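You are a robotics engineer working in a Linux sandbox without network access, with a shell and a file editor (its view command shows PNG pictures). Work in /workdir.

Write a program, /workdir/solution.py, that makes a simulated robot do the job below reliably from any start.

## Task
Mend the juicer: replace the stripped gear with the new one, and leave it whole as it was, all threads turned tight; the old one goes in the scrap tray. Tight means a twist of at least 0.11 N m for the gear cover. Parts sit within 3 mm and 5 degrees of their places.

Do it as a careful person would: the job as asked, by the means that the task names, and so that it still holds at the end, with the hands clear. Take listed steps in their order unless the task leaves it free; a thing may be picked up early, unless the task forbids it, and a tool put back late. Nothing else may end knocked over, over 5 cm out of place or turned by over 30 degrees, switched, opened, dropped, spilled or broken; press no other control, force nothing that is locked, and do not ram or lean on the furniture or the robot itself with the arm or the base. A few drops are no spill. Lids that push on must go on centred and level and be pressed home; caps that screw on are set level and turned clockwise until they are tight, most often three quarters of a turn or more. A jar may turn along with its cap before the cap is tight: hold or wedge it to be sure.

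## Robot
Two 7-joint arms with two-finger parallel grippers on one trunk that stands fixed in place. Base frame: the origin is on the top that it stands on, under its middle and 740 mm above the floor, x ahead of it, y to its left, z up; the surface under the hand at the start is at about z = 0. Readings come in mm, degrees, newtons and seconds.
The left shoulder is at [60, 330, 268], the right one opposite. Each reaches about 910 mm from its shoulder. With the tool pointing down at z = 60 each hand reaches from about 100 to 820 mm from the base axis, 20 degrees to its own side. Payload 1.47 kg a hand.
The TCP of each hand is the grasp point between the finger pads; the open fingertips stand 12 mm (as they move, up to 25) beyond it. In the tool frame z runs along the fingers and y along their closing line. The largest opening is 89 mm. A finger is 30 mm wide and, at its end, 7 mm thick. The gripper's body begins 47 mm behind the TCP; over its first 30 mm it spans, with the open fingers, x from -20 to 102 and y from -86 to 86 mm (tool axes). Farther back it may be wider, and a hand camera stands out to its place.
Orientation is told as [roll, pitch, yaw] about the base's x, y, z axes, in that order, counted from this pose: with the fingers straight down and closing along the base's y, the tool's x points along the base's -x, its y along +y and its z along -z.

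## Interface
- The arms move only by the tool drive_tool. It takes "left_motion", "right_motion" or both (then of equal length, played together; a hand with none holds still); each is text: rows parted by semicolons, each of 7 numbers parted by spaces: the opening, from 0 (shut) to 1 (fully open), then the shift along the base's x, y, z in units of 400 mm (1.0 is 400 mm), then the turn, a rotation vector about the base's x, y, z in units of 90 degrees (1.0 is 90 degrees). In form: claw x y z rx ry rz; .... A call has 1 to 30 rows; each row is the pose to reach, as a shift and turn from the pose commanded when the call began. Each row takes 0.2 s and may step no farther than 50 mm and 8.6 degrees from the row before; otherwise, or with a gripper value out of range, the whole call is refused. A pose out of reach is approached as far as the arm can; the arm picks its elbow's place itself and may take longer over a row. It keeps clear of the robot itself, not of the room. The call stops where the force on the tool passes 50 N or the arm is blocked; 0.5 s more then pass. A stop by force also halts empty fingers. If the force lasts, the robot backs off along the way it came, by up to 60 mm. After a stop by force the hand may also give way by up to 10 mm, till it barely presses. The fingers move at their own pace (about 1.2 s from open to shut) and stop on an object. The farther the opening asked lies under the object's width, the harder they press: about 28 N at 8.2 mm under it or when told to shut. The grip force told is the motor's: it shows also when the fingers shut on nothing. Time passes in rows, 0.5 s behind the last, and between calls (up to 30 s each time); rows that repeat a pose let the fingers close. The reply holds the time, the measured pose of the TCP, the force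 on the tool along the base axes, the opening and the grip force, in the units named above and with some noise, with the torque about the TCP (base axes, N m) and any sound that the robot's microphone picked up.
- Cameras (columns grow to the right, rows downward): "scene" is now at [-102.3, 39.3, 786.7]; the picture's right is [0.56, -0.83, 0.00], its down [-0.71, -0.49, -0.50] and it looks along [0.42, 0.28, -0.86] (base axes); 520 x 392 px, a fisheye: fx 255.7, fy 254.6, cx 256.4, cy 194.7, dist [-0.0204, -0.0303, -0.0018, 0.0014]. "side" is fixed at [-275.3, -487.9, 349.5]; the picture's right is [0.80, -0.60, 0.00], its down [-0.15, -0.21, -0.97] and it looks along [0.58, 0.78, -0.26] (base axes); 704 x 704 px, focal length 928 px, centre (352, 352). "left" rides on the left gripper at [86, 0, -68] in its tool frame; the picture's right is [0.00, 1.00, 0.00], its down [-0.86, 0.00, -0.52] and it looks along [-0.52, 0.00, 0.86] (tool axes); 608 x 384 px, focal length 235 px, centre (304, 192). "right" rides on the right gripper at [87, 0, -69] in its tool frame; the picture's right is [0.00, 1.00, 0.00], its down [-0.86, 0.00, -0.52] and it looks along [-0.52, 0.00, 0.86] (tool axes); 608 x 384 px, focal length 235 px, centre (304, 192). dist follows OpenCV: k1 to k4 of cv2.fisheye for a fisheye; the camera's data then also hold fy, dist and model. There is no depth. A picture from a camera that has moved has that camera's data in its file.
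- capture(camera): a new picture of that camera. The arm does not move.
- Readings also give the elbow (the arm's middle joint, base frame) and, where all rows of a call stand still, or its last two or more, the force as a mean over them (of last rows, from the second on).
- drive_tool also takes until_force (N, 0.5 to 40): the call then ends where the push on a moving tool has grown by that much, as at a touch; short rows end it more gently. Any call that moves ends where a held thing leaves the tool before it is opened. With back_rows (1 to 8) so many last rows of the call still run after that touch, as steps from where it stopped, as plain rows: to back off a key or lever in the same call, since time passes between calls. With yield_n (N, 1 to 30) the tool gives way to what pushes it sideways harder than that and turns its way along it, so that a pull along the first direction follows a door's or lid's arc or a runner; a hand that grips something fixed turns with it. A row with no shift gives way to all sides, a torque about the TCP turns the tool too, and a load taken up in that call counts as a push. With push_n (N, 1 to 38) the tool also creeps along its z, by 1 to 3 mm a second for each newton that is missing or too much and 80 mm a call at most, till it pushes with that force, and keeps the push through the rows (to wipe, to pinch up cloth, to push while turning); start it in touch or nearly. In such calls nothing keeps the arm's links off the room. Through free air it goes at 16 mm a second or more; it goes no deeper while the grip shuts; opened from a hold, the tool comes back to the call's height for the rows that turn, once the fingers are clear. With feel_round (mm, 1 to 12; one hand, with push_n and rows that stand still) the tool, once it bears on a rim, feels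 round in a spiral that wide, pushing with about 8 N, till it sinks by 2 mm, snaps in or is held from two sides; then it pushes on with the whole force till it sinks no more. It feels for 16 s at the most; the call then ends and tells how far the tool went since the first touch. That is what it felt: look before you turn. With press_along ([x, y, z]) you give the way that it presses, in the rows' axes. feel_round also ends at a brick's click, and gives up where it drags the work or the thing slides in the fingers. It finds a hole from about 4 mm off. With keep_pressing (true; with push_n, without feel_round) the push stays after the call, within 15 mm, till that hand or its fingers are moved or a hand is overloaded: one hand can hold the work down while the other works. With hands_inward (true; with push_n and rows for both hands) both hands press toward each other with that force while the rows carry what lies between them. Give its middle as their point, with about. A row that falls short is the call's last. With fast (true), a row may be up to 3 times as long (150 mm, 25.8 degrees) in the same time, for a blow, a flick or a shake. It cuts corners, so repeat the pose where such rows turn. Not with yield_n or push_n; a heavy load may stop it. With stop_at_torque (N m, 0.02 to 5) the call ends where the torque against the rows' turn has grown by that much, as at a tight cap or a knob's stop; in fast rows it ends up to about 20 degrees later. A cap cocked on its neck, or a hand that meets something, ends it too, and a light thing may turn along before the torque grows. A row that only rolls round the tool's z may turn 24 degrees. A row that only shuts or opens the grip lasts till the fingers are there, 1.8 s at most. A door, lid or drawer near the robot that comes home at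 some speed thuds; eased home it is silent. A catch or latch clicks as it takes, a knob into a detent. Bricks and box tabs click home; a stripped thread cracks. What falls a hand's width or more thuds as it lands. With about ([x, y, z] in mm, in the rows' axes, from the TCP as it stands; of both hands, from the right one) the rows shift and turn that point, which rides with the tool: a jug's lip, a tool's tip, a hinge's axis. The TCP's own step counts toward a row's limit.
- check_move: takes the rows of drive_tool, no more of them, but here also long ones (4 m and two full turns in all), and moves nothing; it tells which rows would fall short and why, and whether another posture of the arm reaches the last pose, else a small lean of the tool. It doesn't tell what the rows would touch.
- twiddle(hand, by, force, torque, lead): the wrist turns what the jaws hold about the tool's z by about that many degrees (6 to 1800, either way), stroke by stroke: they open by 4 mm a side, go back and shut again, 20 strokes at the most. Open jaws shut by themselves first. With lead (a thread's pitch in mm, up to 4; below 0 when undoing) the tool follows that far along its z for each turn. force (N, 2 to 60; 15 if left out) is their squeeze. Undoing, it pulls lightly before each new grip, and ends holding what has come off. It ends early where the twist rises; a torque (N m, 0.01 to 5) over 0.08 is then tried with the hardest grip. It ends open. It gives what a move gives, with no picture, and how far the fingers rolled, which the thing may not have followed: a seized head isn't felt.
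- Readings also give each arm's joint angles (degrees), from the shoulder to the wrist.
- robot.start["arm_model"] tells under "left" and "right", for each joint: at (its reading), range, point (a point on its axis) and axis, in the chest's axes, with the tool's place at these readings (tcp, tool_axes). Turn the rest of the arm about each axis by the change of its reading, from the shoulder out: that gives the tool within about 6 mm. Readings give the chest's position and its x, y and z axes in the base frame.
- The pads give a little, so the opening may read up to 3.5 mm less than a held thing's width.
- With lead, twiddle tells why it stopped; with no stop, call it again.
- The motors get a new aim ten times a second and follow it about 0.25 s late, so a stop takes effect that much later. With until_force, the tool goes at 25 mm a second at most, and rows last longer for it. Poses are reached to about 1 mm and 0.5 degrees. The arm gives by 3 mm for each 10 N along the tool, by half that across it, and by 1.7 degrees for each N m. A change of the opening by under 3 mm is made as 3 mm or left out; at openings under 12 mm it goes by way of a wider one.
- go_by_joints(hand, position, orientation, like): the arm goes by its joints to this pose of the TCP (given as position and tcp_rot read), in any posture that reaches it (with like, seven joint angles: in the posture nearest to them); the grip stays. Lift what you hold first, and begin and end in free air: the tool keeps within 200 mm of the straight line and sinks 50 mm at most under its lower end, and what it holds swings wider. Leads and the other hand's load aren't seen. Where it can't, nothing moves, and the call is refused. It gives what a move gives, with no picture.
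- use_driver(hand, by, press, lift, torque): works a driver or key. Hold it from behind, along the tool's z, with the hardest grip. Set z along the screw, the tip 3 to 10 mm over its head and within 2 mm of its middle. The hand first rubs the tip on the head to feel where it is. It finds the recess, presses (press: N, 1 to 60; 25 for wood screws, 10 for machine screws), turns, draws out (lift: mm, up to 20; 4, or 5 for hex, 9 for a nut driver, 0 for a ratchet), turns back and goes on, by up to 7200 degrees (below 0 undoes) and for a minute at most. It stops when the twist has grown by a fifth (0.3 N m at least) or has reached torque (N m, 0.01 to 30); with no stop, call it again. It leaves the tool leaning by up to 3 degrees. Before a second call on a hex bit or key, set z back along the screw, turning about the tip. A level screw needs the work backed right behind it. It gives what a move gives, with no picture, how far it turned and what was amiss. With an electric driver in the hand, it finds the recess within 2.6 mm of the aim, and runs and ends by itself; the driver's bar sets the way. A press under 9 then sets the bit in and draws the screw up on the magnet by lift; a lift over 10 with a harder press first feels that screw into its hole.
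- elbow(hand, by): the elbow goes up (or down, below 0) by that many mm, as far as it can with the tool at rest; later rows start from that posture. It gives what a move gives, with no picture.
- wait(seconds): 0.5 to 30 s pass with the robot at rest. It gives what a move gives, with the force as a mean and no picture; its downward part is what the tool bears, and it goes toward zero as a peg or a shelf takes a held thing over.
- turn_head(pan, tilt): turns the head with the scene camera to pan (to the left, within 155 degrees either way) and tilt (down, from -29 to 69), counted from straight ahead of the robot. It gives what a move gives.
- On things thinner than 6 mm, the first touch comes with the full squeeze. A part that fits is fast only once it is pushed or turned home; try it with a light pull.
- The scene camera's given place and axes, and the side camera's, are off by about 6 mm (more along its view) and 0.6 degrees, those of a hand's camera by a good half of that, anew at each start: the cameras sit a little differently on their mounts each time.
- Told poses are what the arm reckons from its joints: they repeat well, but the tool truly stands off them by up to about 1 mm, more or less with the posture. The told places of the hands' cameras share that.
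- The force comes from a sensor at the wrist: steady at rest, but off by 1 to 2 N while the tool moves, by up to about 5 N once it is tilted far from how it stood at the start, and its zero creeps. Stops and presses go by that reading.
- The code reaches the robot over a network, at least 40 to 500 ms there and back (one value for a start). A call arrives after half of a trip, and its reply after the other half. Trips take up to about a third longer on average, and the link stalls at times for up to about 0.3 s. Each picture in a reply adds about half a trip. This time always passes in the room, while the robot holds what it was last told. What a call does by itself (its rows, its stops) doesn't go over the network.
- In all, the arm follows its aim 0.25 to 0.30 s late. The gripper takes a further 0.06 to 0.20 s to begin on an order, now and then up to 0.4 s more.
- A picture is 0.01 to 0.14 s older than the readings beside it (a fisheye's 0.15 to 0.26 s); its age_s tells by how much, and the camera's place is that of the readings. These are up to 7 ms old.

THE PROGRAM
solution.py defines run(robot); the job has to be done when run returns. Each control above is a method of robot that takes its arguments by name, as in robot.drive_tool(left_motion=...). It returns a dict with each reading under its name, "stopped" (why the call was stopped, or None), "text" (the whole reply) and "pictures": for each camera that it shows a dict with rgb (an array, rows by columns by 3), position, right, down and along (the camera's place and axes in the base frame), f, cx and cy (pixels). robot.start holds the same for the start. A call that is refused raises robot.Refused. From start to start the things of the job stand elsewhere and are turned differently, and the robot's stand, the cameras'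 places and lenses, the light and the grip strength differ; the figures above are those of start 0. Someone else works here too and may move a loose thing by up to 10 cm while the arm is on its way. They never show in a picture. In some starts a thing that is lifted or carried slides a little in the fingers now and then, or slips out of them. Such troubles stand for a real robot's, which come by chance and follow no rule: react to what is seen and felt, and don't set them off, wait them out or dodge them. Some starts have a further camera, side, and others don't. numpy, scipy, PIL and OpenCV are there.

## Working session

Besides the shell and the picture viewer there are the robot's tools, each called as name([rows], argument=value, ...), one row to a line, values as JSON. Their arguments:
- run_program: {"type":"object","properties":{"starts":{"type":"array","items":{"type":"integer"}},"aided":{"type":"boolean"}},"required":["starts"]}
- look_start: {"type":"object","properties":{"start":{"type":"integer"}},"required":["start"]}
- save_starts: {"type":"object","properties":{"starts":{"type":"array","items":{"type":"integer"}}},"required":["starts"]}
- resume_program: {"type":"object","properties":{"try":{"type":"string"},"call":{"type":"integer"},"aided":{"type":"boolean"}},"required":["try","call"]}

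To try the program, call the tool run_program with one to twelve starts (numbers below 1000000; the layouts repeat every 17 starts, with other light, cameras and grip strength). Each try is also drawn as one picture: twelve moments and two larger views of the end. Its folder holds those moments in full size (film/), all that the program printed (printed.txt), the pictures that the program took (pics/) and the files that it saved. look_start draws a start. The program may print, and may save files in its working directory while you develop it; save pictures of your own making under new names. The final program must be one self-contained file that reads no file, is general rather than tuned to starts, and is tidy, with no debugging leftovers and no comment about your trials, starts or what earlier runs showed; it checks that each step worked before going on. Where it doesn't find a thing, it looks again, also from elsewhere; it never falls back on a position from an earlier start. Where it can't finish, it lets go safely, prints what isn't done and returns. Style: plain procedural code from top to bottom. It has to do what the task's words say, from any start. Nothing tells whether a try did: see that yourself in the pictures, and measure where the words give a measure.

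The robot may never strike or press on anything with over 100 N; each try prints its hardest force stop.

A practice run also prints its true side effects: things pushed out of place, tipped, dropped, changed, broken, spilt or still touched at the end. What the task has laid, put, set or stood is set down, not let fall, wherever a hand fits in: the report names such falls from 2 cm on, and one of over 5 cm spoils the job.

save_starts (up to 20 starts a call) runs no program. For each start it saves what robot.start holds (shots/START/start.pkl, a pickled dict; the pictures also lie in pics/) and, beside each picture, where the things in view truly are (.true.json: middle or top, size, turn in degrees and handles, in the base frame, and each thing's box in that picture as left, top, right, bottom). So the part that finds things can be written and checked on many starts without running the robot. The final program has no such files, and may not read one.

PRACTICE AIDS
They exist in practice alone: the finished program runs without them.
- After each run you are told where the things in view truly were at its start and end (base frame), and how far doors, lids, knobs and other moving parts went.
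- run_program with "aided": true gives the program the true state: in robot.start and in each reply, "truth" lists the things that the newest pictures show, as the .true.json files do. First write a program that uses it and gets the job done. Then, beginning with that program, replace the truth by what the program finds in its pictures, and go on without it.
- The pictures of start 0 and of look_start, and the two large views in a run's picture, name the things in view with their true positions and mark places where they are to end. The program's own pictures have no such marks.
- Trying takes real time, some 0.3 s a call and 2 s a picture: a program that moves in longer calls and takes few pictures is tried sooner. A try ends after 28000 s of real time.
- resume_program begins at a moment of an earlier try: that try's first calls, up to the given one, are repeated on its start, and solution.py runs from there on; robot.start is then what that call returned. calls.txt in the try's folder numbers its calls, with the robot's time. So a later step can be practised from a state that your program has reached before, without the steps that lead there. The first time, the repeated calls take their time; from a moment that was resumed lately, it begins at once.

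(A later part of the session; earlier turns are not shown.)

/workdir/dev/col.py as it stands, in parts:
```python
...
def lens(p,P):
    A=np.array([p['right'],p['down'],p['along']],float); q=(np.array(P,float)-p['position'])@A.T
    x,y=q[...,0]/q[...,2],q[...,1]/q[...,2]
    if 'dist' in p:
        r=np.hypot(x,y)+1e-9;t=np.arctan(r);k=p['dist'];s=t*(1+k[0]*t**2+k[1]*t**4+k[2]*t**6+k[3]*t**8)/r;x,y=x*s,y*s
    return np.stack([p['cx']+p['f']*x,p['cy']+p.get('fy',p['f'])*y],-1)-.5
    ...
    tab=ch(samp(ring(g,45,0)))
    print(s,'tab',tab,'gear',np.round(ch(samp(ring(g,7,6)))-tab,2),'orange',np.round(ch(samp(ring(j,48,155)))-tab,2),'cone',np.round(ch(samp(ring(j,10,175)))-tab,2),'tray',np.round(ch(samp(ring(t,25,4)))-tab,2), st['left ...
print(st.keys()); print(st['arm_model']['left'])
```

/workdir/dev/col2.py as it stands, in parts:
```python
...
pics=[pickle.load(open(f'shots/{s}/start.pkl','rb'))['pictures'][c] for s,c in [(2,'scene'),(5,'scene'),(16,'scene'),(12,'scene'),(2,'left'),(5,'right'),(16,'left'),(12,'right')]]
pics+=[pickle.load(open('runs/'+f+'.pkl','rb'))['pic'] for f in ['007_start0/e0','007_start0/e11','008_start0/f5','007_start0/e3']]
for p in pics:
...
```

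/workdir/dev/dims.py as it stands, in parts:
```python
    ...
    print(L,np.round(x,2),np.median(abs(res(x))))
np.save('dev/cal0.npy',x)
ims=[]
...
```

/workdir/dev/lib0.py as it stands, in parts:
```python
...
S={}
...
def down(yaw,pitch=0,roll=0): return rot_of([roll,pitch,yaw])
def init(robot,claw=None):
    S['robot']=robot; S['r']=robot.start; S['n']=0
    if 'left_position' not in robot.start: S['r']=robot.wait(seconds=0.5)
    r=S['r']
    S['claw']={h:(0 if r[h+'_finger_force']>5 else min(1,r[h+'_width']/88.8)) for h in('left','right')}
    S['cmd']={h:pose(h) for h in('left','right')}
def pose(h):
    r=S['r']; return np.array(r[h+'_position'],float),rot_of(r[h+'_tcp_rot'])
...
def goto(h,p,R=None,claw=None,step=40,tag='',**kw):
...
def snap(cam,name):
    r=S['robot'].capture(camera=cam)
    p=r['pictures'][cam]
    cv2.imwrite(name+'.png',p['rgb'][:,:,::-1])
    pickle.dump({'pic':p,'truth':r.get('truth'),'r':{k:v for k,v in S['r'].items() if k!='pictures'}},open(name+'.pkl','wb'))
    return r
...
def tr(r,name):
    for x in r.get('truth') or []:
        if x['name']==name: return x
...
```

View /workdir/pics/a.png

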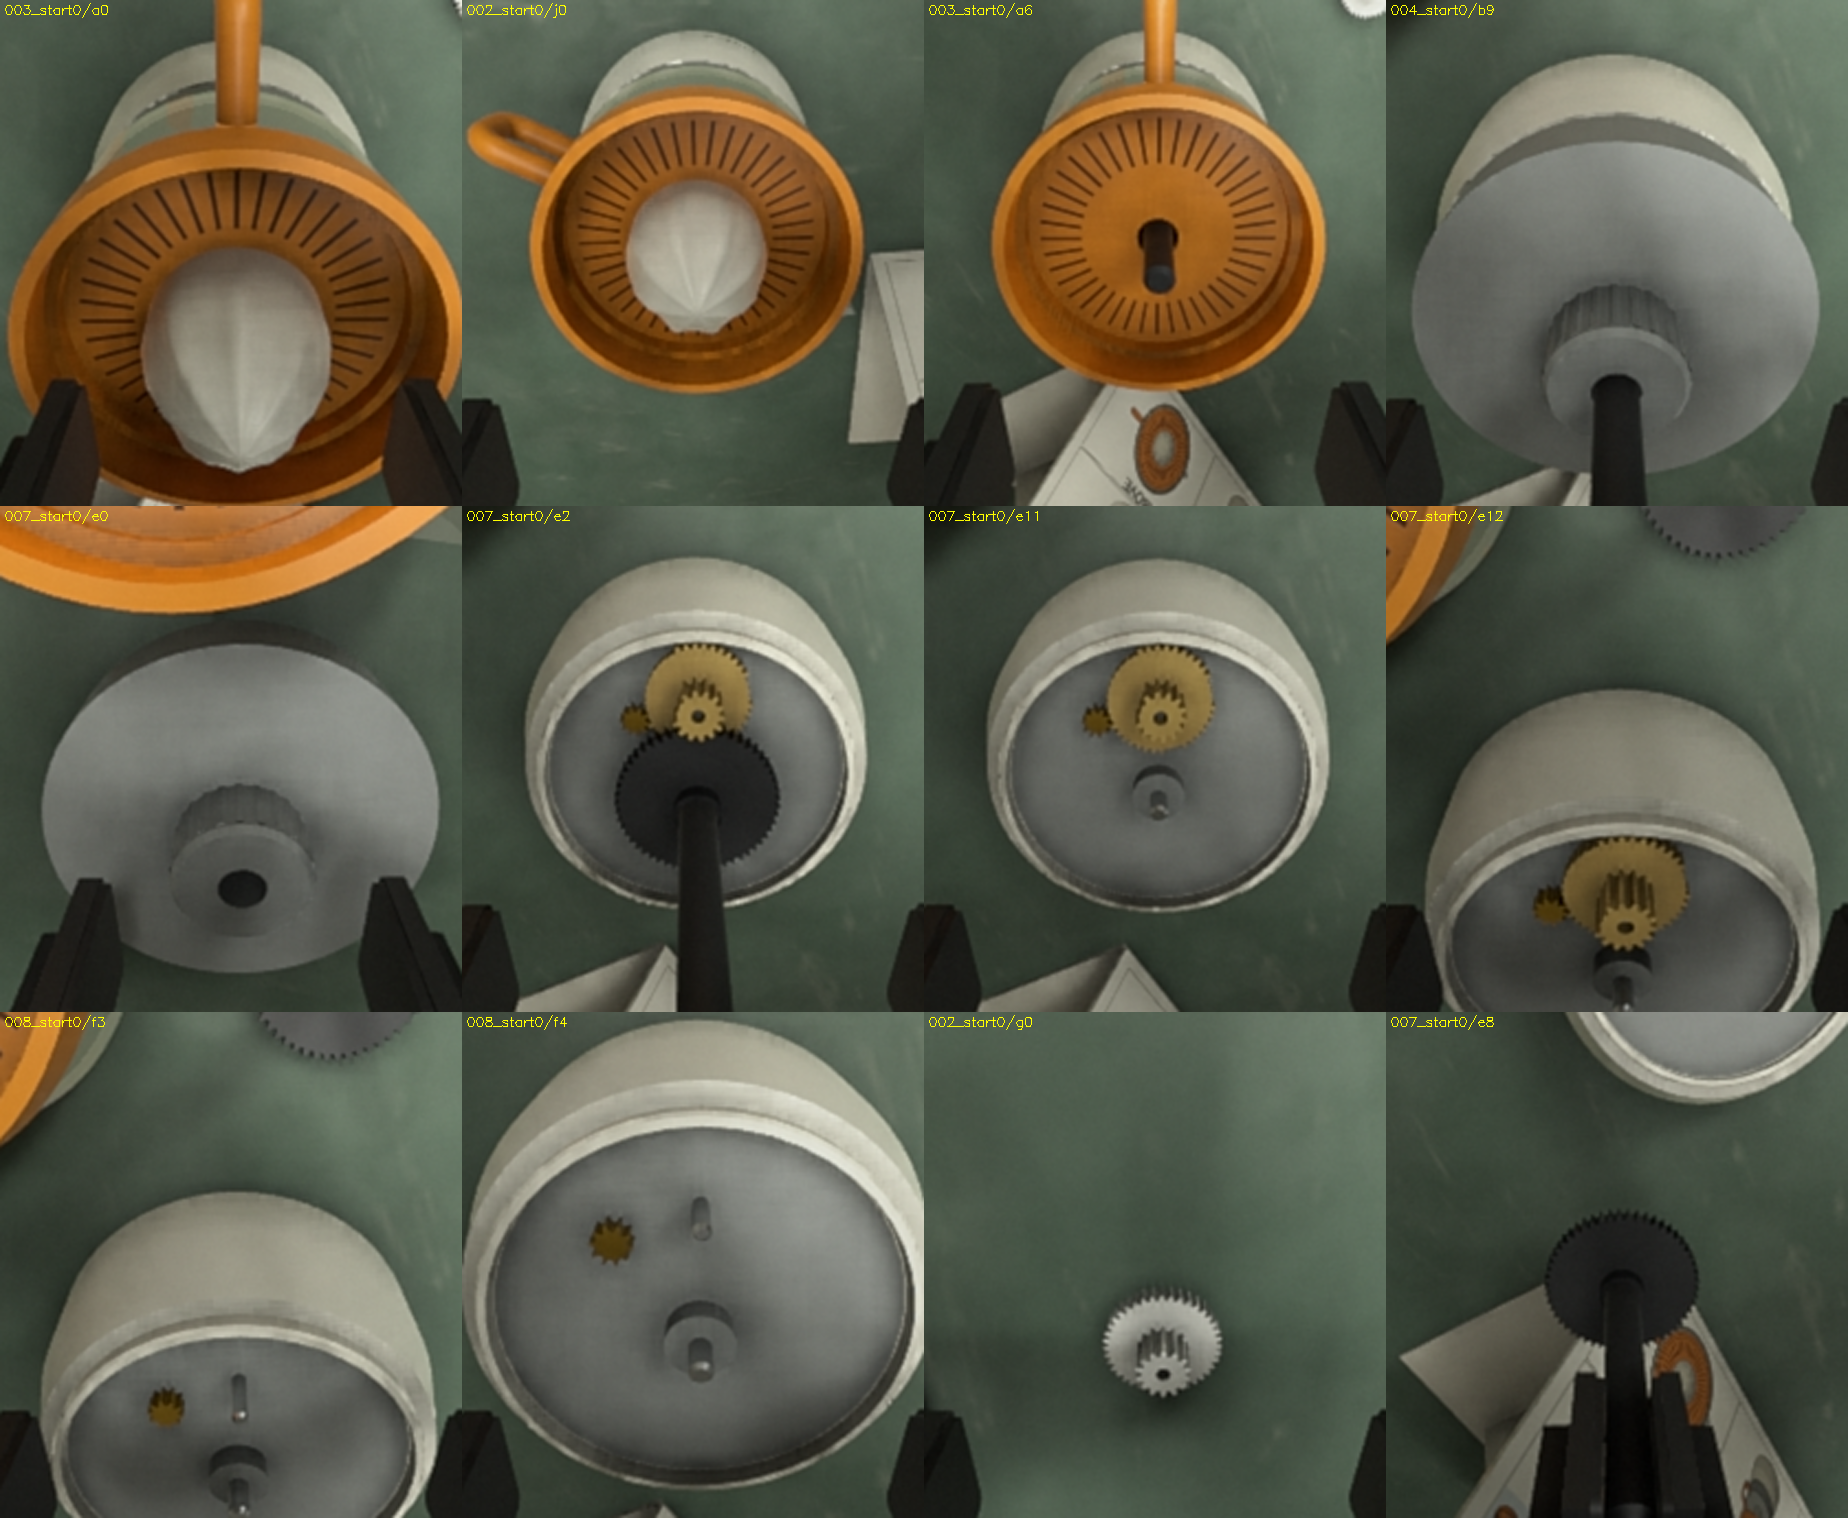

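```bash
cd /workdir; cat > src/20_vision.py <<'E'
# ---------------------------------------------------------------- pictures

def make_view(picture, camera, opening=None):
    """A picture with its camera's pose, its colours sorted into kinds and the fingers blanked."""
    u, _, vt = np.linalg.svd(np.array([picture['right'], picture['down'], picture['along']], float))
    rgb = np.asarray(picture['rgb'], np.float32)
    view = dict(picture, camera=camera, rgb=rgb, axes=u @ vt, at=np.array(picture['position'], float))
    view['clear'] = np.ones(rgb.shape[:2], np.uint8)
    if opening is not None:
        for side in (-1, 1):
            tip = fingertip(opening)
            corners = [(x, side * (opening / 2 + y), z) for x in (-18, 18)
                       for y, z in ((-2, tip + 3), (11, tip + 3), (-2, -30), (22, -20), (55, -47))]
            place, turn = tool_pose(camera)
            blank(view, place + np.array(corners) @ turn.T)
        view['clear'][-14:] = 0
    sort_colours(view)
    return view


def blank(view, points):
    """Marks what lies behind the convex body with these corners as not seen."""
    pixels = np.clip(project(view, points), -2000, 2000).astype(np.int32)
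    cv2.fillConvexPoly(view['clear'], cv2.convexHull(pixels), 0)


def sort_colours(view):
    """Colours are judged against the table's own, which takes out the light and the camera's cast."""
    smooth = cv2.GaussianBlur(view['rgb'], (0, 0), 1.0)
    logs = np.log(smooth + 4)
    tint = np.dstack([logs[..., 1] - logs[..., 0], logs[..., 1] - logs[..., 2], logs.mean(2)])
    lit = smooth[..., 1] > 16
    green = (tint[..., 0] + tint[..., 1]) / 2
    likely = (smooth[..., 1] > 30) & (tint[..., 0] > -0.12) & (abs(tint[..., 0] - tint[..., 1]) < 0.35)
    level = np.percentile(green[likely], 92) if likely.any() else 0.15
    for _ in range(4):
        cloth = likely & (abs(green - level) < 0.04)
        level = green[cloth].mean() if cloth.any() else level
    table = np.median(tint[cloth], axis=0) if cloth.any() else np.array([0.1, 0.2, 4.5])
    red, blue, light = np.moveaxis(tint - table, 2, 0)
    bare = lit & (red + blue > -0.11) & (red > -0.09) & (red < 0.16) & (blue < 0.16)
    grey = ~bare & (abs(red + 0.14) < 0.17) & (abs(blue + 0.08) < 0.2)
    view['is'] = {'table': bare, 'orange': lit & (red < -0.38) & (blue > 0.25),
                  'red': lit & (red < -0.5) & (blue < 0.2), 'yellow': lit & (red < -0.2) & (blue > 0.14),
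                  'grey': grey, 'white': grey & (light > 0.1), 'dark': ~bare & (light < 0.15) & (red > -0.35)}


def project(view, points, mount=None):
    """Pixels of points in the base frame; mount is the camera's offset and turn on its mount."""
    mount = MOUNT[view['camera']] if mount is None else mount
    local = ((points - view['at']) @ view['axes'].T - mount[:3]) @ cv2.Rodrigues(np.radians(mount[3:]))[0]
    depth = np.maximum(local[..., 2], 1.0)
    x, y = local[..., 0] / depth, local[..., 1] / depth
    if view.get('model') == 'fisheye':
        radius = np.hypot(x, y) + 1e-9
        angle = np.arctan(radius)
        scale = angle * (1 + sum(k * angle ** (2 * i + 2) for i, k in enumerate(view['dist']))) / radius
        scale = np.where(angle < 1.15, scale, 1e3)
        x, y = x * scale, y * scale
    pixels = np.stack([view['cx'] + view['f'] * x, view['cy'] + view.get('fy', view['f']) * y], -1) - 0.5
    return np.where(local[..., 2:] > 1.0, pixels, -1e4)


def sample(image, pixels, order=cv2.INTER_LINEAR):
    """The image's values at a two-dimensional array of pixels; zero outside it."""
    pixels = np.clip(pixels, -1e4, 1e4).astype(np.float32)
    return cv2.remap(image.astype(np.float32), pixels[..., 0], pixels[..., 1], order)


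def plane(centre, span, step, z):
    """A square grid of points on a level plane."""
    ticks = np.arange(-round(span / step), round(span / step) + 1) * step
    x, y = np.meshgrid(centre[0] + ticks, centre[1] + ticks, indexing='ij')
    return np.dstack([x, y, np.full(x.shape, float(z))])


def ring(radius, z, count=72):
    angles = np.linspace(0, 2 * np.pi, count, endpoint=False)
    return np.c_[radius * np.cos(angles), radius * np.sin(angles), np.full(count, float(z))]


def patches(view, colour, radius, z, centre, span, around=None):
    """Round patches of a colour on a level plane, best first, as (score, place).

    The score is the share of the colour inside, times the share of other colours (or of around) outside.
    """
    step = max(radius / 8, span / 220)
    grid = plane(centre, span + 1.6 * radius, step, z)
    pixels = project(view, grid)
    seen = sample(view['clear'], pixels)
    inner = sample(view['is'][colour], pixels) * seen
    outer = seen - inner if around is None else sample(view['is'][around], pixels) * seen
    reach = np.linalg.norm(plane((0, 0), 1.6 * radius + 8, step, 0), axis=2)
    disc, band = reach < 0.9 * radius, (reach > 1.15 * radius + 2) & (reach < 1.5 * radius + 6)
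    shares = []
    for layer, kernel in ((inner, disc), (outer, band)):
        kernel = (kernel / kernel.sum()).astype(np.float32)
        shares.append(cv2.filter2D(layer, -1, kernel) / np.maximum(cv2.filter2D(seen, -1, kernel), 0.6))
    score = cv2.GaussianBlur(shares[0] * shares[1], (0, 0), 1.5)
    score[np.linalg.norm(grid[..., :2] - centre[:2], axis=2) > span] = 0
    peaks = (score == ndimage.maximum_filter(score, int(2 * radius / step) | 1)) & (score > 0.2)
    return sorted(zip(score[peaks], grid[peaks]), key=lambda peak: -peak[0])


def outline(view, shape, foot):
    """Points on a part's visible contours (from its foot), their outward normals in the picture, and signs."""
    points, normals, signs = [], [], []
    for sign, rings in shape:
        body = np.vstack([ring(*each) for each in rings])
        pixels = project(view, foot + body)
        order = cv2.convexHull(pixels.astype(np.float32), returnPoints=False)[:, 0]
        order = np.r_[order, order[0]]
        sides = np.diff(pixels[order], axis=0)
        lengths = np.linalg.norm(sides, axis=1) + 1e-9
        walked = np.r_[0, np.cumsum(lengths)]
        count = int(np.clip(walked[-1] / 3, 12, 110))
        stops = (np.arange(count) + 0.5) / count * walked[-1]
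        side = np.searchsorted(walked, stops) - 1
        share = ((stops - walked[side]) / lengths[side])[:, None]
        points.append(body[order[side]] * (1 - share) + body[order[side + 1]] * share)
        normals.append(np.c_[sides[side, 1], -sides[side, 0]] / lengths[side, None])
        signs.append(np.full(count, sign))
    return np.vstack(points), np.vstack(normals), np.concatenate(signs)


def edge_strength(view, pixels, normals, signs):
    """How strongly the picture changes along the normals: darker outward for sign 1, lighter for -1."""
    if 'slopes' not in view:
        smooth = np.sqrt(cv2.GaussianBlur(view['rgb'], (0, 0), 0.7) + 6)
        view['slopes'] = [cv2.Sobel(smooth, cv2.CV_32F, 1 - axis, axis, ksize=1) for axis in (0, 1)]
    change = sum(sample(view['slopes'][axis], pixels, cv2.INTER_CUBIC) * normals[:, None, None, axis]
                 for axis in (0, 1))
    signed = -change.mean(2) * signs[:, None]
    either = np.sqrt((change ** 2).mean(2))
    return np.where(signs[:, None] == 0, either, np.maximum(signed, 0))


def edge_points(view, shape, foot, reach, mount=None):
    """The picture's edges near a part's contours: model points, normals, edge pixels, and how many were sought."""
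    points, normals, signs = outline(view, shape, foot)
    pixels = project(view, foot + points, mount)
    offsets = np.arange(-reach - 0.5, reach + 0.51, 0.25)
    probes = pixels[:, None] + normals[:, None] * offsets[None, :, None]
    seen = sample(view['clear'], probes).min(1) > 0.99
    strength = edge_strength(view, probes, normals, signs)
    best = strength.argmax(1)
    good = seen & (best > 0) & (best < len(offsets) - 1) & (strength.max(1) > 0.15)
    before, at, after = (strength[good, best[good] + k] for k in (-1, 0, 1))
    shift = offsets[best[good]] + 0.125 * (before - after) / np.minimum(before - 2 * at + after, -1e-6)
    edges = pixels[good] + normals[good] * shift[:, None]
    return points[good], normals[good], edges, max(seen.sum(), 0.5 * len(seen))


def misfit(view, foot, edges, mount=None):
    points, normals, pixels, _ = edges
    return ((project(view, foot + points, mount) - pixels) * normals).sum(1)


def fit_part(view, shape, foot, span=10.0, rise=0.0):
    """Fits a part's contours near a place, its height within about rise: (share of the contour found, foot)."""
    points, normals, signs = outline(view, shape, foot)
    best = -1
    for lift in np.arange(-(rise // 3), rise // 3 + 1) * 3:
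        places = plane(foot, span, max(0.8, span / 14), foot[2] + lift).reshape(-1, 3)
        pixels = project(view, places[None] + points[:, None])
        support = np.tanh(edge_strength(view, pixels, normals, signs) / 0.8) * sample(view['clear'], pixels)
        if support.mean(0).max() > best:
            best, found = support.mean(0).max(), places[support.mean(0).argmax()]
    give = np.array([0.01, 0.01, 1 / max(rise, 0.01)])
    for reach in (2.5, 1.5):
        edges = edge_points(view, shape, found, reach)
        if len(edges[0]) < 12:
            return 0.0, found
        found = least_squares(lambda place: np.r_[misfit(view, place, edges), (place - foot) * give],
                              found, loss='soft_l1', f_scale=0.3).x
    return (abs(misfit(view, found, edges)) < 0.9).sum() / edges[3], found
E
cat > src/00_head.py <<'E'
import cv2
import numpy as np
from scipy import ndimage
from scipy.optimize import least_squares
from scipy.spatial.transform import Rotation
MOUNT = {name: np.zeros(6) for name in ('scene', 'left', 'right')}
def fingertip(opening):
    return np.sqrt(55 ** 2 - (opening / 2 - 9) ** 2) - 30
E
cat > dev/vt.py <<'E'
import pickle,sys
exec(open('src/00_head.py').read()); exec(open('src/20_vision.py').read())
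MOUNT['right']=np.load('dev/cal0.npy')[:6]
CUR={}
def tool_pose(h): return CUR['p'],CUR['R']
def load(f):
    d=pickle.load(open('runs/'+f.replace('/','_start0/')+'.pkl','rb')); r=d['r']; w=None
    if 'right_position' in r:
        CUR['p']=np.array(r['right_position']); CUR['R']=Rotation.from_euler('xyz',r['right_tcp_rot'],degrees=True).as_matrix()@np.diag([-1.,1,-1]); w=r['right_width']
    v=make_view(d['pic'],'right',w); v['truth']={t['name']:t for t in d['truth'] or []}; v['name']=f; return v
def draw(v,shape,foot,size=230,sc=2):
    im=v['rgb'][:,:,::-1].astype(np.uint8).copy(); im[v['clear']==0,0]=110
    im=cv2.resize(im,None,fx=sc,fy=sc,interpolation=cv2.INTER_CUBIC)
    P,_,_=outline(v,shape,foot); px=project(v,foot+P)
    for u in px: cv2.circle(im,tuple(int(k) for k in np.round((u+.5)*sc-.5)),1,(255,0,255),-1)
    c=(px.min(0)+px.max(0))/2*sc
    im=cv2.getRectSubPix(im,(size*2,size*2),(int(c[0])+.5,int(c[1])+.5)); cv2.putText(im,v['name'],(4,14),0,.5,(0,255,255)); return im
def sheet(ims,cols=4,out='pics/a.png'):
    while len(ims)%cols: ims.append(ims[0]*0)
    cv2.imwrite(out,np.vstack([np.hstack(ims[i:i+cols]) for i in range(0,len(ims),cols)]))
def fitdims(shape,cases,fixz=(),w=0.3):
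    """cases: list of (view, foot, group)"""
    sizes=[len(r) for s,r in shape]; x0=np.array([c for s,r in shape for c in r],float).ravel()
    groups=sorted({c[2] for c in cases}); feet={g:np.array([c[1] for c in cases if c[2]==g][0],float) for g in groups}
    def mk(x):
        x=x.reshape(-1,2);o=[];k=0
        for (s,r),n in zip(shape,sizes): o.append((s,[tuple(q) for q in x[k:k+n]]));k+=n
        return o
    x=np.r_[x0,np.concatenate([feet[g][:2] for g in groups])]; n=len(x0)
    ft=lambda x,g:np.r_[x[n+2*groups.index(g):][:2],feet[g][2]]
    for L in (4,3,2,1.5,1.5):
        obs=[]
        sh=mk(x[:n])
        for v,_,g in cases:
            k=0
            for (s,r),m in zip(sh,sizes):
                P,N,Q,_=edge_points(v,[(s,r)],ft(x,g),L)
                rr=np.array(r); 
                if m==1: W=np.ones((len(P),1))
                else:
                    o=np.argsort(rr[:,1]); W=np.stack([np.interp(P[:,2],rr[o,1],(o==j)*1.) for j in range(m)],1)
                obs.append((v,g,k,m,W,P[:,:2]/np.linalg.norm(P[:,:2],axis=1)[:,None],N,Q)); k+=m
        def res(x):
            X=x[:n].reshape(-1,2);o=[]
            for v,g,k,m,W,U,N,Q in obs:
                rz=W@X[k:k+m]; o.append(((project(v,ft(x,g)+np.c_[U*rz[:,:1],rz[:,1]])-Q)*N).sum(1))
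            pw=np.full(n,w); 
            for j in fixz: pw[2*j+1]=50
            return np.r_[np.concatenate(o),(x[:n]-x0)*pw]
        x=least_squares(res,x,loss='soft_l1',f_scale=0.3).x
    print([(s,[tuple(float(round(k,1)) for k in q) for q in r]) for s,r in mk(x[:n])],np.round(x[n:],1),'med',np.median(abs(res(x))).round(2))
    return mk(x[:n]),{g:ft(x,g) for g in groups}
E
cat > dev/t1.py <<'E'
exec(open('dev/vt.py').read())
ims=[]
def go(shape,cases,fixz=(),show=3):
    cs=[(load(f),ft,g) for f,ft,g in cases]
    sh,feet=fitdims(shape,cs,fixz)
    for i,(v,ft,g) in enumerate(cs):
        q,p=fit_part(v,sh,feet[g]+[4,-3,0]); print('  ',v['name'],round(q,2),np.round(p-feet[g],1),end='')
        if i<show: ims.append(draw(v,sh,p))
    print()
J=[310.5,192.5]
go([(0,[(61.6,72),(61.6,52)]),(-1,[(57.3,72)])],[(f,J+[89],0) for f in '002/j0 003/a6 002/j1 003/a0 003/a7 003/a8'.split()],fixz=(0,1),show=1)
go([(1,[(26,1),(26.5,16),(25,28),(19,40),(10,49),(1,52)])],[(f,J+[139],0) for f in '002/j0 003/a0 002/j1 003/a1'.split()],fixz=range(6),show=2)
v=load('007/e0');c=v['truth']['gear cover']['centre'][:2]
go([(0,[(59,26.5)]),(-1,[(6.6,49)])],[('007/e0',c+[0],1)]+[(f,J+[62],0) for f in '004/b9 004/b7 004/b8 004/b10 005/c1'.split()],fixz=(1,),show=2)
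go([(1,[(66,3),(66,12),(62,45),(58,62),(55,67)]),(-1,[(52.2,67)])],[(f,[311,193,0],0) for f in '007/e11 008/f3 007/e1 007/e2 007/e3 007/e12 007/e13 008/f4'.split()],fixz=range(5),show=3)
g=load('002/g0')['truth']['new gear']['centre'][:2]
go([(1,[(15.8,6)]),(-1,[(2,19)])],[(f,g+[0],0) for f in '002/g0 002/g1 007/e2 007/e11'.split()]+[(f,[296.6,162.2,62],1) for f in '007/e11 007/e12 007/e13'.split()],fixz=(1,),show=1)
go([(-1,[(26,0),(26,7)]),(-1,[(6,12),(6,104)])],[(f,[311,193,70],0) for f in '007/e2 007/e1 007/e3'.split()],fixz=range(4),show=3)
sheet(ims)
E
python dev/t1.py
```

```text
[(0, [(61.4, 71.8), (61.5, 52.0)]), (-1, [(57.2, 70.8)])] [311.3 191.7] med 0.16
   002/j0 0.99 [0.  0.2 0. ]   003/a6 0.93 [-0.2  0.  -0. ]   002/j1 0.99 [ 0.1 -0.  -0. ]   003/a0 0.77 [ 0.2 -0.   0. ]   003/a7 1.0 [ 0. -0.  0.]   003/a8 0.75 [-0.2 -0.2 -0. ]
[(1, [(27.4, 1.0), (27.1, 16.0), (23.7, 28.0), (16.6, 40.0), (7.8, 49.0), (1.0, 52.0)])] [311.2 191.5] med 0.4
   002/j0 0.91 [-0.1  0.3 -0. ]   003/a0 0.76 [ 0.1 -0.1  0. ]   002/j1 0.64 [-0.  0. -0.]   003/a1 0.79 [-0.2 -0.5  0. ]
[(0, [(59.1, 25.8)]), (-1, [(6.8, 49.0)])] [311.3 191.6 454.8  80.8] med 0.12
   007/e0 0.9 [-0. -0. -0.]   004/b9 0.84 [ 0.  0. -0.]   004/b7 0.81 [-0.1 -0.1  0. ]   004/b8 0.82 [ 0.  -0.2 -0. ]   004/b10 0.88 [-0. -0.  0.]   005/c1 0.75 [-0.   0.1 -0. ]
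[(1, [(67.6, 3.0), (68.0, 12.0), (65.0, 45.0), (59.5, 62.0), (54.5, 67.0)]), (-1, [(52.1, 66.6)])] [311.9 192.4] med 0.17
   007/e11 1.0 [ 0.1 -0.   0. ]   008/f3 1.0 [ 0. -0. -0.]   007/e1 0.95 [ 0.  -0.2  0. ]   007/e2 0.96 [ 0.1 -0.2  0. ]   007/e3 0.95 [-0.  0.  0.]   007/e12 0.99 [-0.1  0.2 -0. ]   007/e13 0.97 [-0.1 -0.  -0. ]   008/f4 0.97 [-0.1  0.   0. ]
[(1, [(17.2, 4.6)]), (-1, [(1.7, 18.3)])] [165.7 158.9 297.8 161.8] med 0.61
   002/g0 0.87 [-0.2 -0.2  0. ]   002/g1 0.61 [-0.3 -0.8  0. ]   007/e2 0.94 [0.3 0.3 0. ]   007/e11 0.97 [0.2 0.4 0. ]   007/e11 0.44 [ 0.3 -0.2 -0. ]   007/e12 0.56 [-0.2  0.2 -0. ]   007/e13 0.57 [-0.1 -0.2 -0. ]
[(-1, [(27.6, 0.0), (25.6, 7.0)]), (-1, [(4.9, 12.0), (5.9, 104.0)])] [311.8 192.4] med 0.36
   007/e2 0.78 [ 0.   0.1 -0. ]   007/e1 0.73 [0.1 0.1 0. ]   007/e3 0.81 [-0. -0.  0.]
```

View /workdir/pics/a.png

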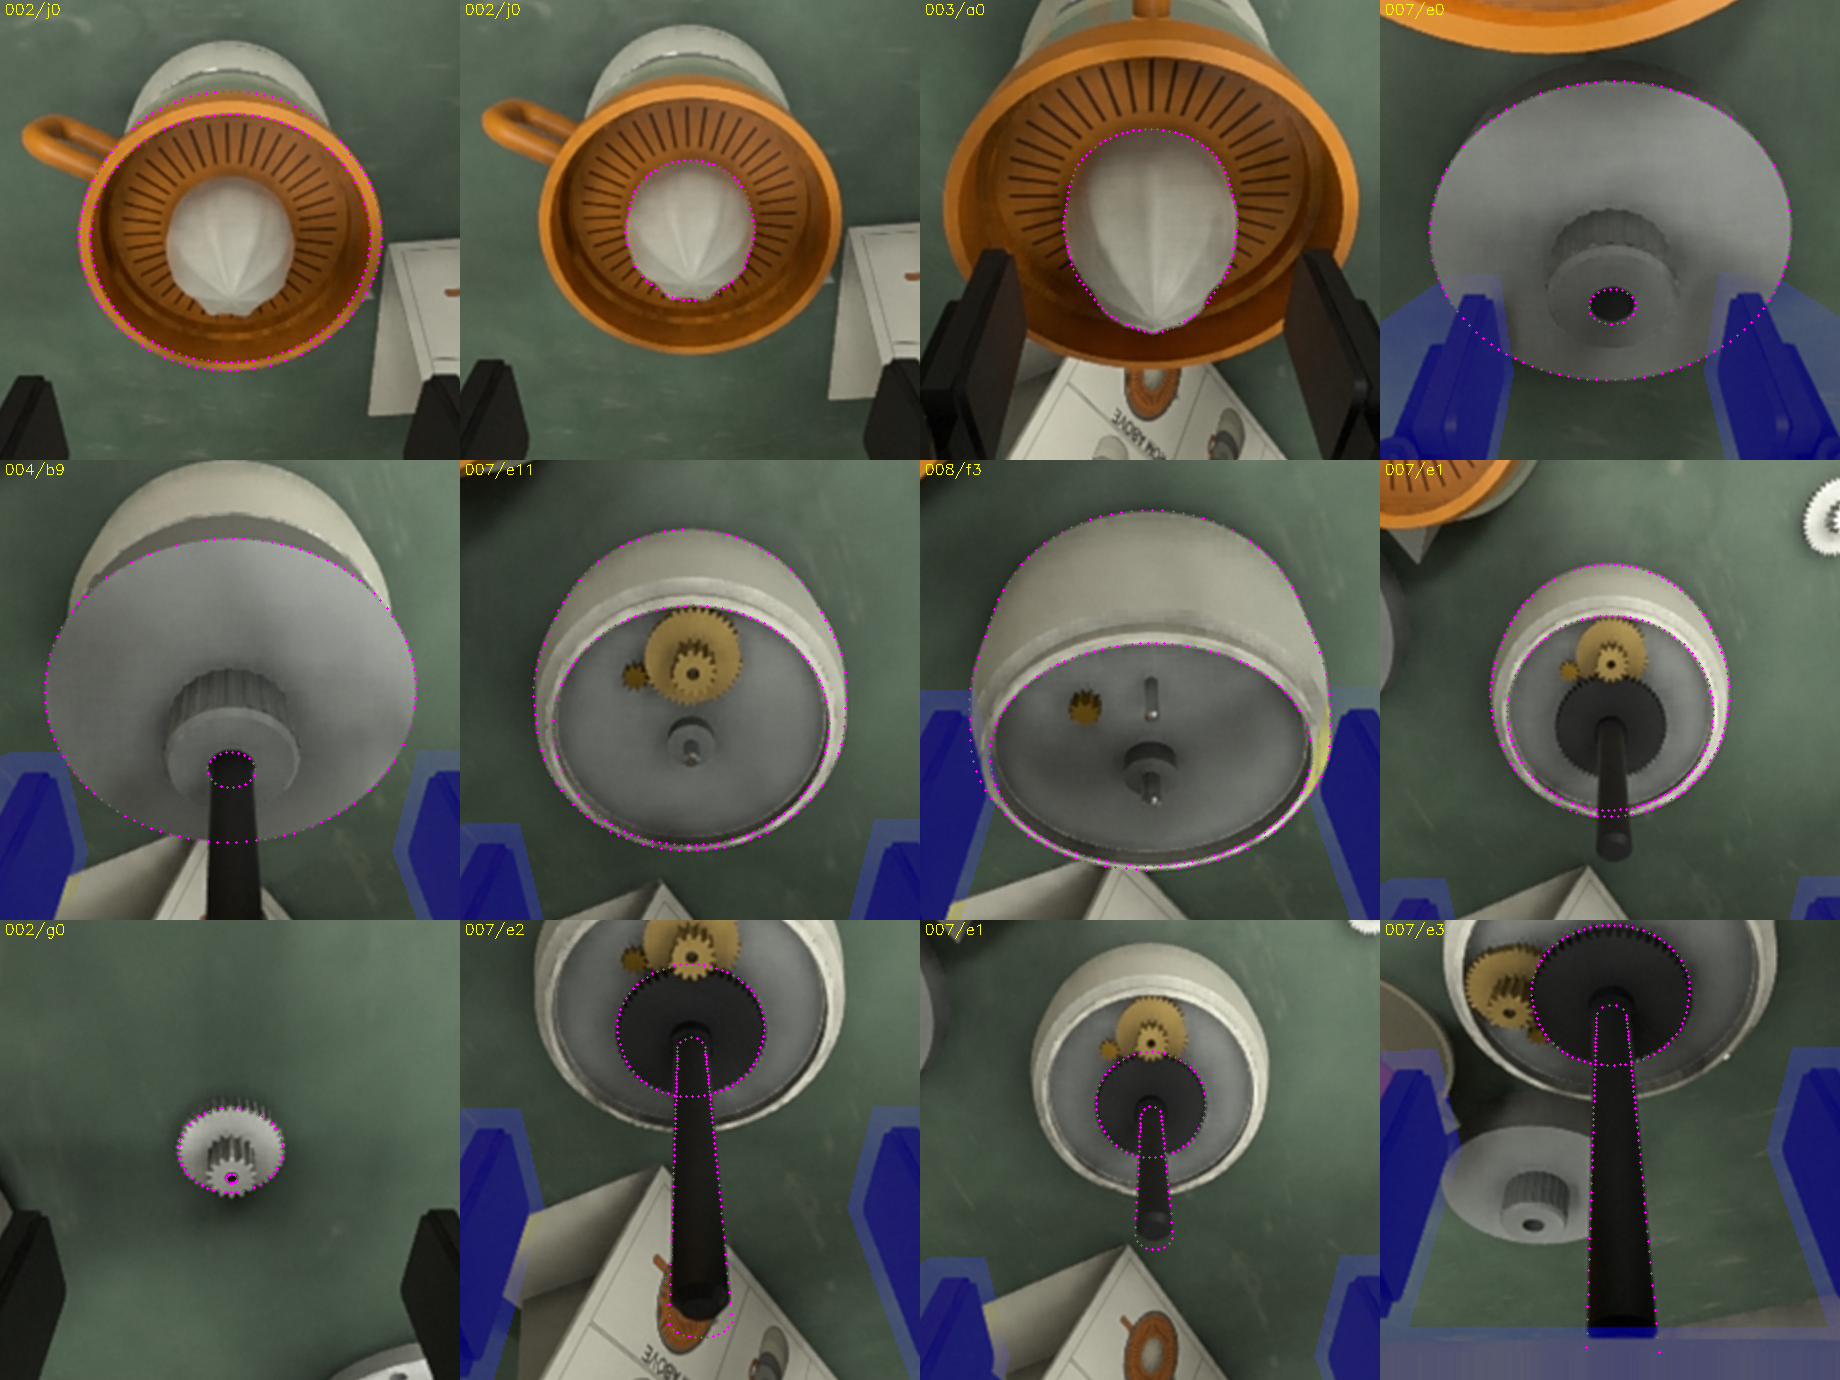

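```bash
cd /workdir; cat > dev/e13.py <<'E'
def run(robot):
    init(robot)
    def j(h): print(h,S['r'][h+'_position'],S['r'][h+'_tcp_rot'],S['r'][h+'_joint angles'],S['r'][h+'_elbow'],S['r']['clock'])
    def short(r): print('  >>',[l for l in r['text'].split('\n') if not l.startswith(('left_','right_','clock','chest','head'))],r['stopped'],[k for k in r if not k.startswith(('left_','right_'))])
    j('left');j('right')
    for h in('left','right'):
        r=robot.elbow(hand=h,by=400); S['r']=r; j(h); short(r)
    init(robot); S['r']=r; S['cmd']={h:pose(h) for h in('left','right')}
    goto('left',[60+380*np.cos(.9),330+380*np.sin(.9),420],down(-20)); j('left')
    r=robot.elbow(hand='left',by=400); S['r']=r; j('left'); short(r)
    snap('scene','s0'); snap('side','s1')
    c=np.array(tr(robot.start,'juicer base')['centre'],float); c[2]=280
    b=np.degrees(np.arctan2(c[1]+330,c[0]-60))
    goto('right',c,down(b-180+100)); j('right')
    goto('right',c,down(b-180)); j('right')
    snap('scene','s2'); snap('side','s3')
    r=robot.check_move(right_motion='1 0 0 -0.38 0 0 0;'+';'.join('1 0 0 -0.38 0 0 %.3f'%(a/90) for a in (30,60,90,120,150,170,190))); short(r)
    r=robot.check_move(right_motion='1 0 0 -0.38 0 0 0;'+';'.join('1 0 0 -0.38 0 0 %.3f'%(-a/90) for a in (30,60,90,120,150,170))); short(r)
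    r=robot.check_move(right_motion='1 0 0 -0.1 0 0 0'); short(r)
    r=robot.check_move(right_motion='1 0 0 0.2 0 0 0;1 0 0 0.4 0 0 0;1 0 0 0.6 0 0 0;1 0 0 0.8 0 0 0'); short(r)
    d=(np.array([185,-330+30,0])-c)/400
    r=robot.check_move(right_motion='1 %.3f %.3f 0 0 0 -0.7;1 %.3f %.3f -0.62 0 0 -0.7'%(d[0],d[1],d[0],d[1])); short(r)
    d=(np.array([235,-400,0])-c)/400
    r=robot.check_move(right_motion='1 %.3f %.3f 0 0 0 -0.9;1 %.3f %.3f -0.62 0 0 -0.9'%(d[0],d[1],d[0],d[1])); short(r)
    goto('right',[330,-100,250],down(-140)); j('right')
    r=robot.turn_head(pan=S['r']['head pan, tilt'][0]+20,tilt=69); short(r); print(r['head pan, tilt'],r['clock'])
    snap('scene','s4'); snap('side','s5'); snap('right','s6')
E
cat dev/lib0.py dev/e13.py > solution.py
```

```text
(no output)
```

run_program(starts=[16,8], aided=true)

```text
start 16: the program ran to its end; ended at 20 s after 21 calls; force stops 0; side effects: none; picture: runs/014_start16/film.png
truly, at the start (base frame, mm): juicer base middle [133.0, 186.0, 40.0], turned -30.0 degrees; new gear middle [271.0, -18.0, 10.0], turned -83.0 degrees; juice jug middle [142.0, 181.0, 115.0], turned -30.0 degrees; strainer middle [133.0, 186.0, 147.0], turned -30.0 degrees; juicing cone middle [133.0, 186.0, 165.0], turned -30.0 degrees; gear cover middle [133.0, 186.0, 87.0], turned -30.0 degrees; press scrap top [342.0, 130.0, 4.0], turned -73.0 degrees; scrap tray middle [342.0, 130.0, 13.0], turned -73.0 degrees; nylon planet gear middle [467.0, 424.0, 19.0], turned 45.0 degrees; steel planet gear middle [502.0, 460.0, 19.0], turned 45.0 degrees; planet carrier middle [421.0, 371.0, 23.0], turned 45.0 degrees; nylon planet gear middle [502.0, 389.0, 19.0], turned 45.0 degrees; steel planet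 gear middle [537.0, 424.0, 19.0], turned 45.0 degrees; gear board middle [474.0, 361.0, 12.0], turned 135.0 degrees; drill leaflet middle [411.0, 749.0, 133.0], turned 45.0 degrees; drill nose middle [651.0, 509.0, 67.0], turned 45.0 degrees
truly, at the end (base frame, mm): juicer base middle [133.0, 186.0, 40.0], turned -30.0 degrees; new gear middle [271.0, -18.0, 10.0], turned -83.0 degrees; juice jug middle [142.0, 181.0, 115.0], turned -30.0 degrees; strainer middle [133.0, 186.0, 147.0], turned -30.0 degrees; juicing cone middle [133.0, 186.0, 165.0], turned -30.0 degrees; gear cover middle [133.0, 186.0, 87.0], turned -30.0 degrees; press scrap top [342.0, 130.0, 4.0], turned -73.0 degrees; scrap tray middle [342.0, 130.0, 13.0], turned -73.0 degrees; drill leaflet middle [411.0, 749.0, 133.0], turned 45.0 degrees
.0, 0.0, 0.0] [46.3, 6.5, 4.4, 94.5, -0.5, 79.1, -129.2] [116.1, -265.9, 553.2] 2.6
  >> ['right hand out of reach, approached as far as the arm can: row 1'] None ['stopped', 'text', 'clock', 'right hand out of reach, approached as far as the arm can', 'chest position', 'chest axes', 'head pan, tilt', 'truth', 'pictures']
left [296.2, 627.8, 419.2] [-0.2, -0.2, -20.2] [-54.9, -16.2, 2.5, 102.0, 0.9, 94.3, 107.4] [44.1, 303.0, 564.1] 4.5
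left [296.0, 627.8, 420.0] [-0.1, 0.0, -20.1] [-54.9, -16.2, 2.6, 101.9, 0.8, 94.3, 107.5] [44.1, 303.0, 564.1] 5.6
  >> ['left hand out of reach, approached as far as the arm can: row 1'] None ['stopped', 'text', 'clock', 'left hand out of reach, approached as far as the arm can', 'chest position', 'chest axes', 'head pan, tilt', 'truth', 'pictures']
right [178.8, 164.0, 286.7] [-0.2, -0.1, 1.6] [59.5, 6.2, 18.1, 100.2, -2.2, 74.1, -103.5] [87.1, -251.9, 554.1] 8.7
right [173.6, 166.9, 285.8] [-0.2, -0.1, -10.5] [60.2, 6.5, 18.1, 100.0, -2.2, 74.0, -90.8] [87.0, -250.0, 553.9] 9.9
  >> ['right hand would fall short: row 6, 7, 8 (row 6: joint 7 at its end (1 is at the shoulder); short by 0.0 mm and 21.0 degrees; another posture of the arm reaches the last pose)'] None ['stopped', 'text', 'right hand would fall short', 'truth', 'pictures']
  >> ['right hand would fall short: row 3, 4, 5, 6, 7 (row 3: the arm would meet the other arm; short by 0.0 mm and 23.0 degrees; another posture of the arm reaches the last pose)'] None ['stopped', 'text', 'right hand would fall short', 'truth', 'pictures']
  >> ['every row is in reach'] None ['stopped', 'text', 'every row is in reach', 'truth', 'pictures']
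  >> ['right hand would fall short: row 3, 4 (row 3: the arm is stretched; short by 21.0 mm and 0.0 degrees; no clear posture reaches the last pose from here)'] None ['stopped', 'text', 'right hand would fall short', 'truth', 'pictures']
  >> ['right hand would fall short: row 2 (row 2: joint 2, 4 at its end (1 is at the shoulder); short by 16.0 mm and 0.0 degrees; another posture of the arm reaches the last pose)'] None ['stopped', 'text', 'right hand would fall short', 'truth', 'pictures']
  >> ['every row is in reach'] None ['stopped', 'text', 'every row is in reach', 'truth', 'pictures']
right [329.6, -100.8, 250.1] [0.1, 0.2, -140.0] [35.5, -23.6, 4.3, 136.2, 1.8, 67.1, -1.3] [1.1, -367.0, 557.9] 16.8
  >> [] None ['stopped', 'text', 'clock', 'chest position', 'chest axes', 'head pan, tilt', 'truth', 'pictures']
[21.4, 68.8] 18.2

start 8: the program ran to its end; ended at 15 s after 21 calls; force stops 0; side effects: none; picture: runs/014_start8/film.png
truly, at the start (base frame, mm): juicer base middle [244.0, 287.0, 40.0], turned -67.0 degrees; new gear middle [261.0, 21.0, 10.0], turned 69.0 degrees; juice jug middle [248.0, 277.0, 115.0], turned -67.0 degrees; strainer middle [244.0, 287.0, 147.0], turned -67.0 degrees; juicing cone middle [244.0, 287.0, 165.0], turned -67.0 degrees; gear cover middle [244.0, 287.0, 87.0], turned -67.0 degrees; press scrap top [157.0, 24.0, 4.0], turned -81.0 degrees; juicer leaflet middle [543.0, 430.0, 133.0], turned -105.0 degrees; scrap tray middle [157.0, 24.0, 13.0], turned -81.0 degrees; ring gear middle [220.0, -200.0, 29.0], turned -90.0 degrees; planet carrier middle [265.0, -260.0, 23.0], turned -90.0 degrees
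truly, at the end (base frame, mm): juicer base middle [244.0, 287.0, 40.0], turned -67.0 degrees; new gear middle [261.0, 21.0, 10.0], turned 69.0 degrees; juice jug middle [248.0, 277.0, 115.0], turned -67.0 degrees; strainer middle [244.0, 287.0, 147.0], turned -67.0 degrees; juicing cone middle [244.0, 287.0, 165.0], turned -67.0 degrees; gear cover middle [244.0, 287.0, 87.0], turned -67.0 degrees; press scrap top [157.0, 24.0, 4.0], turned -81.0 degrees; ring gear middle [220.0, -200.0, 29.0], turned -90.0 degrees; planet carrier middle [265.0, -260.0, 23.0], turned -90.0 degrees; wear plate middle [175.0, -260.0, 23.0], turned -90.0 degrees; scrap tray middle [157.0, 24.0, 13.0], turned -81.0 degrees; gear board middle [220.0, -290.0, 12.0], turned 0.0 degrees; nylon planet gear middle [270.0, -330.0, 19.0], turned -90.0 degrees; nylon planet gear middle [220.0, -330.0, 19.0], turned -90.0 degrees; nylon planet gear middle [170.0, -330.0, 19.0], turned -90.0 degrees; steel planet gear middle [270.0, -380.0, 19.0], turned -90.0 degrees
ctures']
left [295.8, 628.4, 420.5] [-0.2, -0.2, -20.0] [-42.2, -16.3, -7.7, 101.8, -1.9, 94.5, 110.3] [31.0, 313.0, 564.0] 3.8
left [295.6, 627.9, 420.0] [-0.1, -0.2, -20.0] [-42.2, -16.5, -7.6, 102.0, -2.0, 94.3, 110.4] [31.0, 313.0, 564.0] 4.7
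  >> ['left hand out of reach, approached as far as the arm can: row 1'] None ['stopped', 'text', 'clock', 'left hand out of reach, approached as far as the arm can', 'chest position', 'chest axes', 'head pan, tilt', 'truth', 'pictures']
right [259.5, 260.8, 283.2] [-0.1, -0.2, -5.9] [61.4, 32.6, 15.8, 64.1, -8.6, 84.4, -98.4] [143.0, -147.0, 488.1] 7.1
right [260.0, 260.8, 284.2] [0.0, -0.2, -5.9] [61.4, 32.5, 15.8, 64.1, -8.6, 84.4, -98.4] [143.0, -147.0, 488.1] 8.0
  >> ['right hand would fall short: row 1, 2, 3, 4, 5, 6, 7, 8 (row 1: the arm would meet the other arm; short by 133.0 mm and 0.0 degrees; another posture of the arm reaches the last pose)'] None ['stopped', 'text', 'right hand would fall short', 'truth', 'pictures']
  >> ['right hand would fall short: row 1, 2, 3, 4, 5, 6 (row 1: the arm would meet the other arm; short by 133.0 mm and 0.0 degrees; another posture of the arm reaches the last pose)'] None ['stopped', 'text', 'right hand would fall short', 'truth', 'pictures']
  >> ['right hand would fall short: row 1 (row 1: the arm would meet the other arm; short by 21.0 mm and 0.0 degrees; no clear posture reaches the last pose from here; it does with the tool turned by [12.0, 9.0, 0.0] degrees about the base axes)'] None ['stopped', 'text', 'right hand would fall short', 'truth', 'pictures']
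  >> ['right hand would fall short: row 2, 3, 4 (row 2: the arm is stretched; short by 74.0 mm and 0.0 degrees; no clear posture reaches the last pose from here)'] None ['stopped', 'text', 'right hand would fall short', 'truth', 'pictures']
  >> ["right hand would fall short: row 2 (row 2: the arm would meet the robot's body; short by 217.0 mm and 0.0 degrees; no clear posture reaches the last pose from here; it does with the tool turned by [-5.0, 14.0, 0.0] degrees about the base axes)"] None ['stopped', 'text', 'right hand would fall short', 'truth', 'pictures']
  >> ['every row is in reach'] None ['stopped', 'text', 'every row is in reach', 'truth', 'pictures']
right [329.8, -100.0, 250.0] [-0.2, 0.4, -140.1] [41.1, -23.5, -0.6, 136.3, -0.1, 66.8, 0.7] [8.0, -376.0, 558.0] 12.9
  >> [] None ['stopped', 'text', 'clock', 'chest position', 'chest axes', 'head pan, tilt', 'truth', 'pictures']
[61.3, 68.7] 14.3
```

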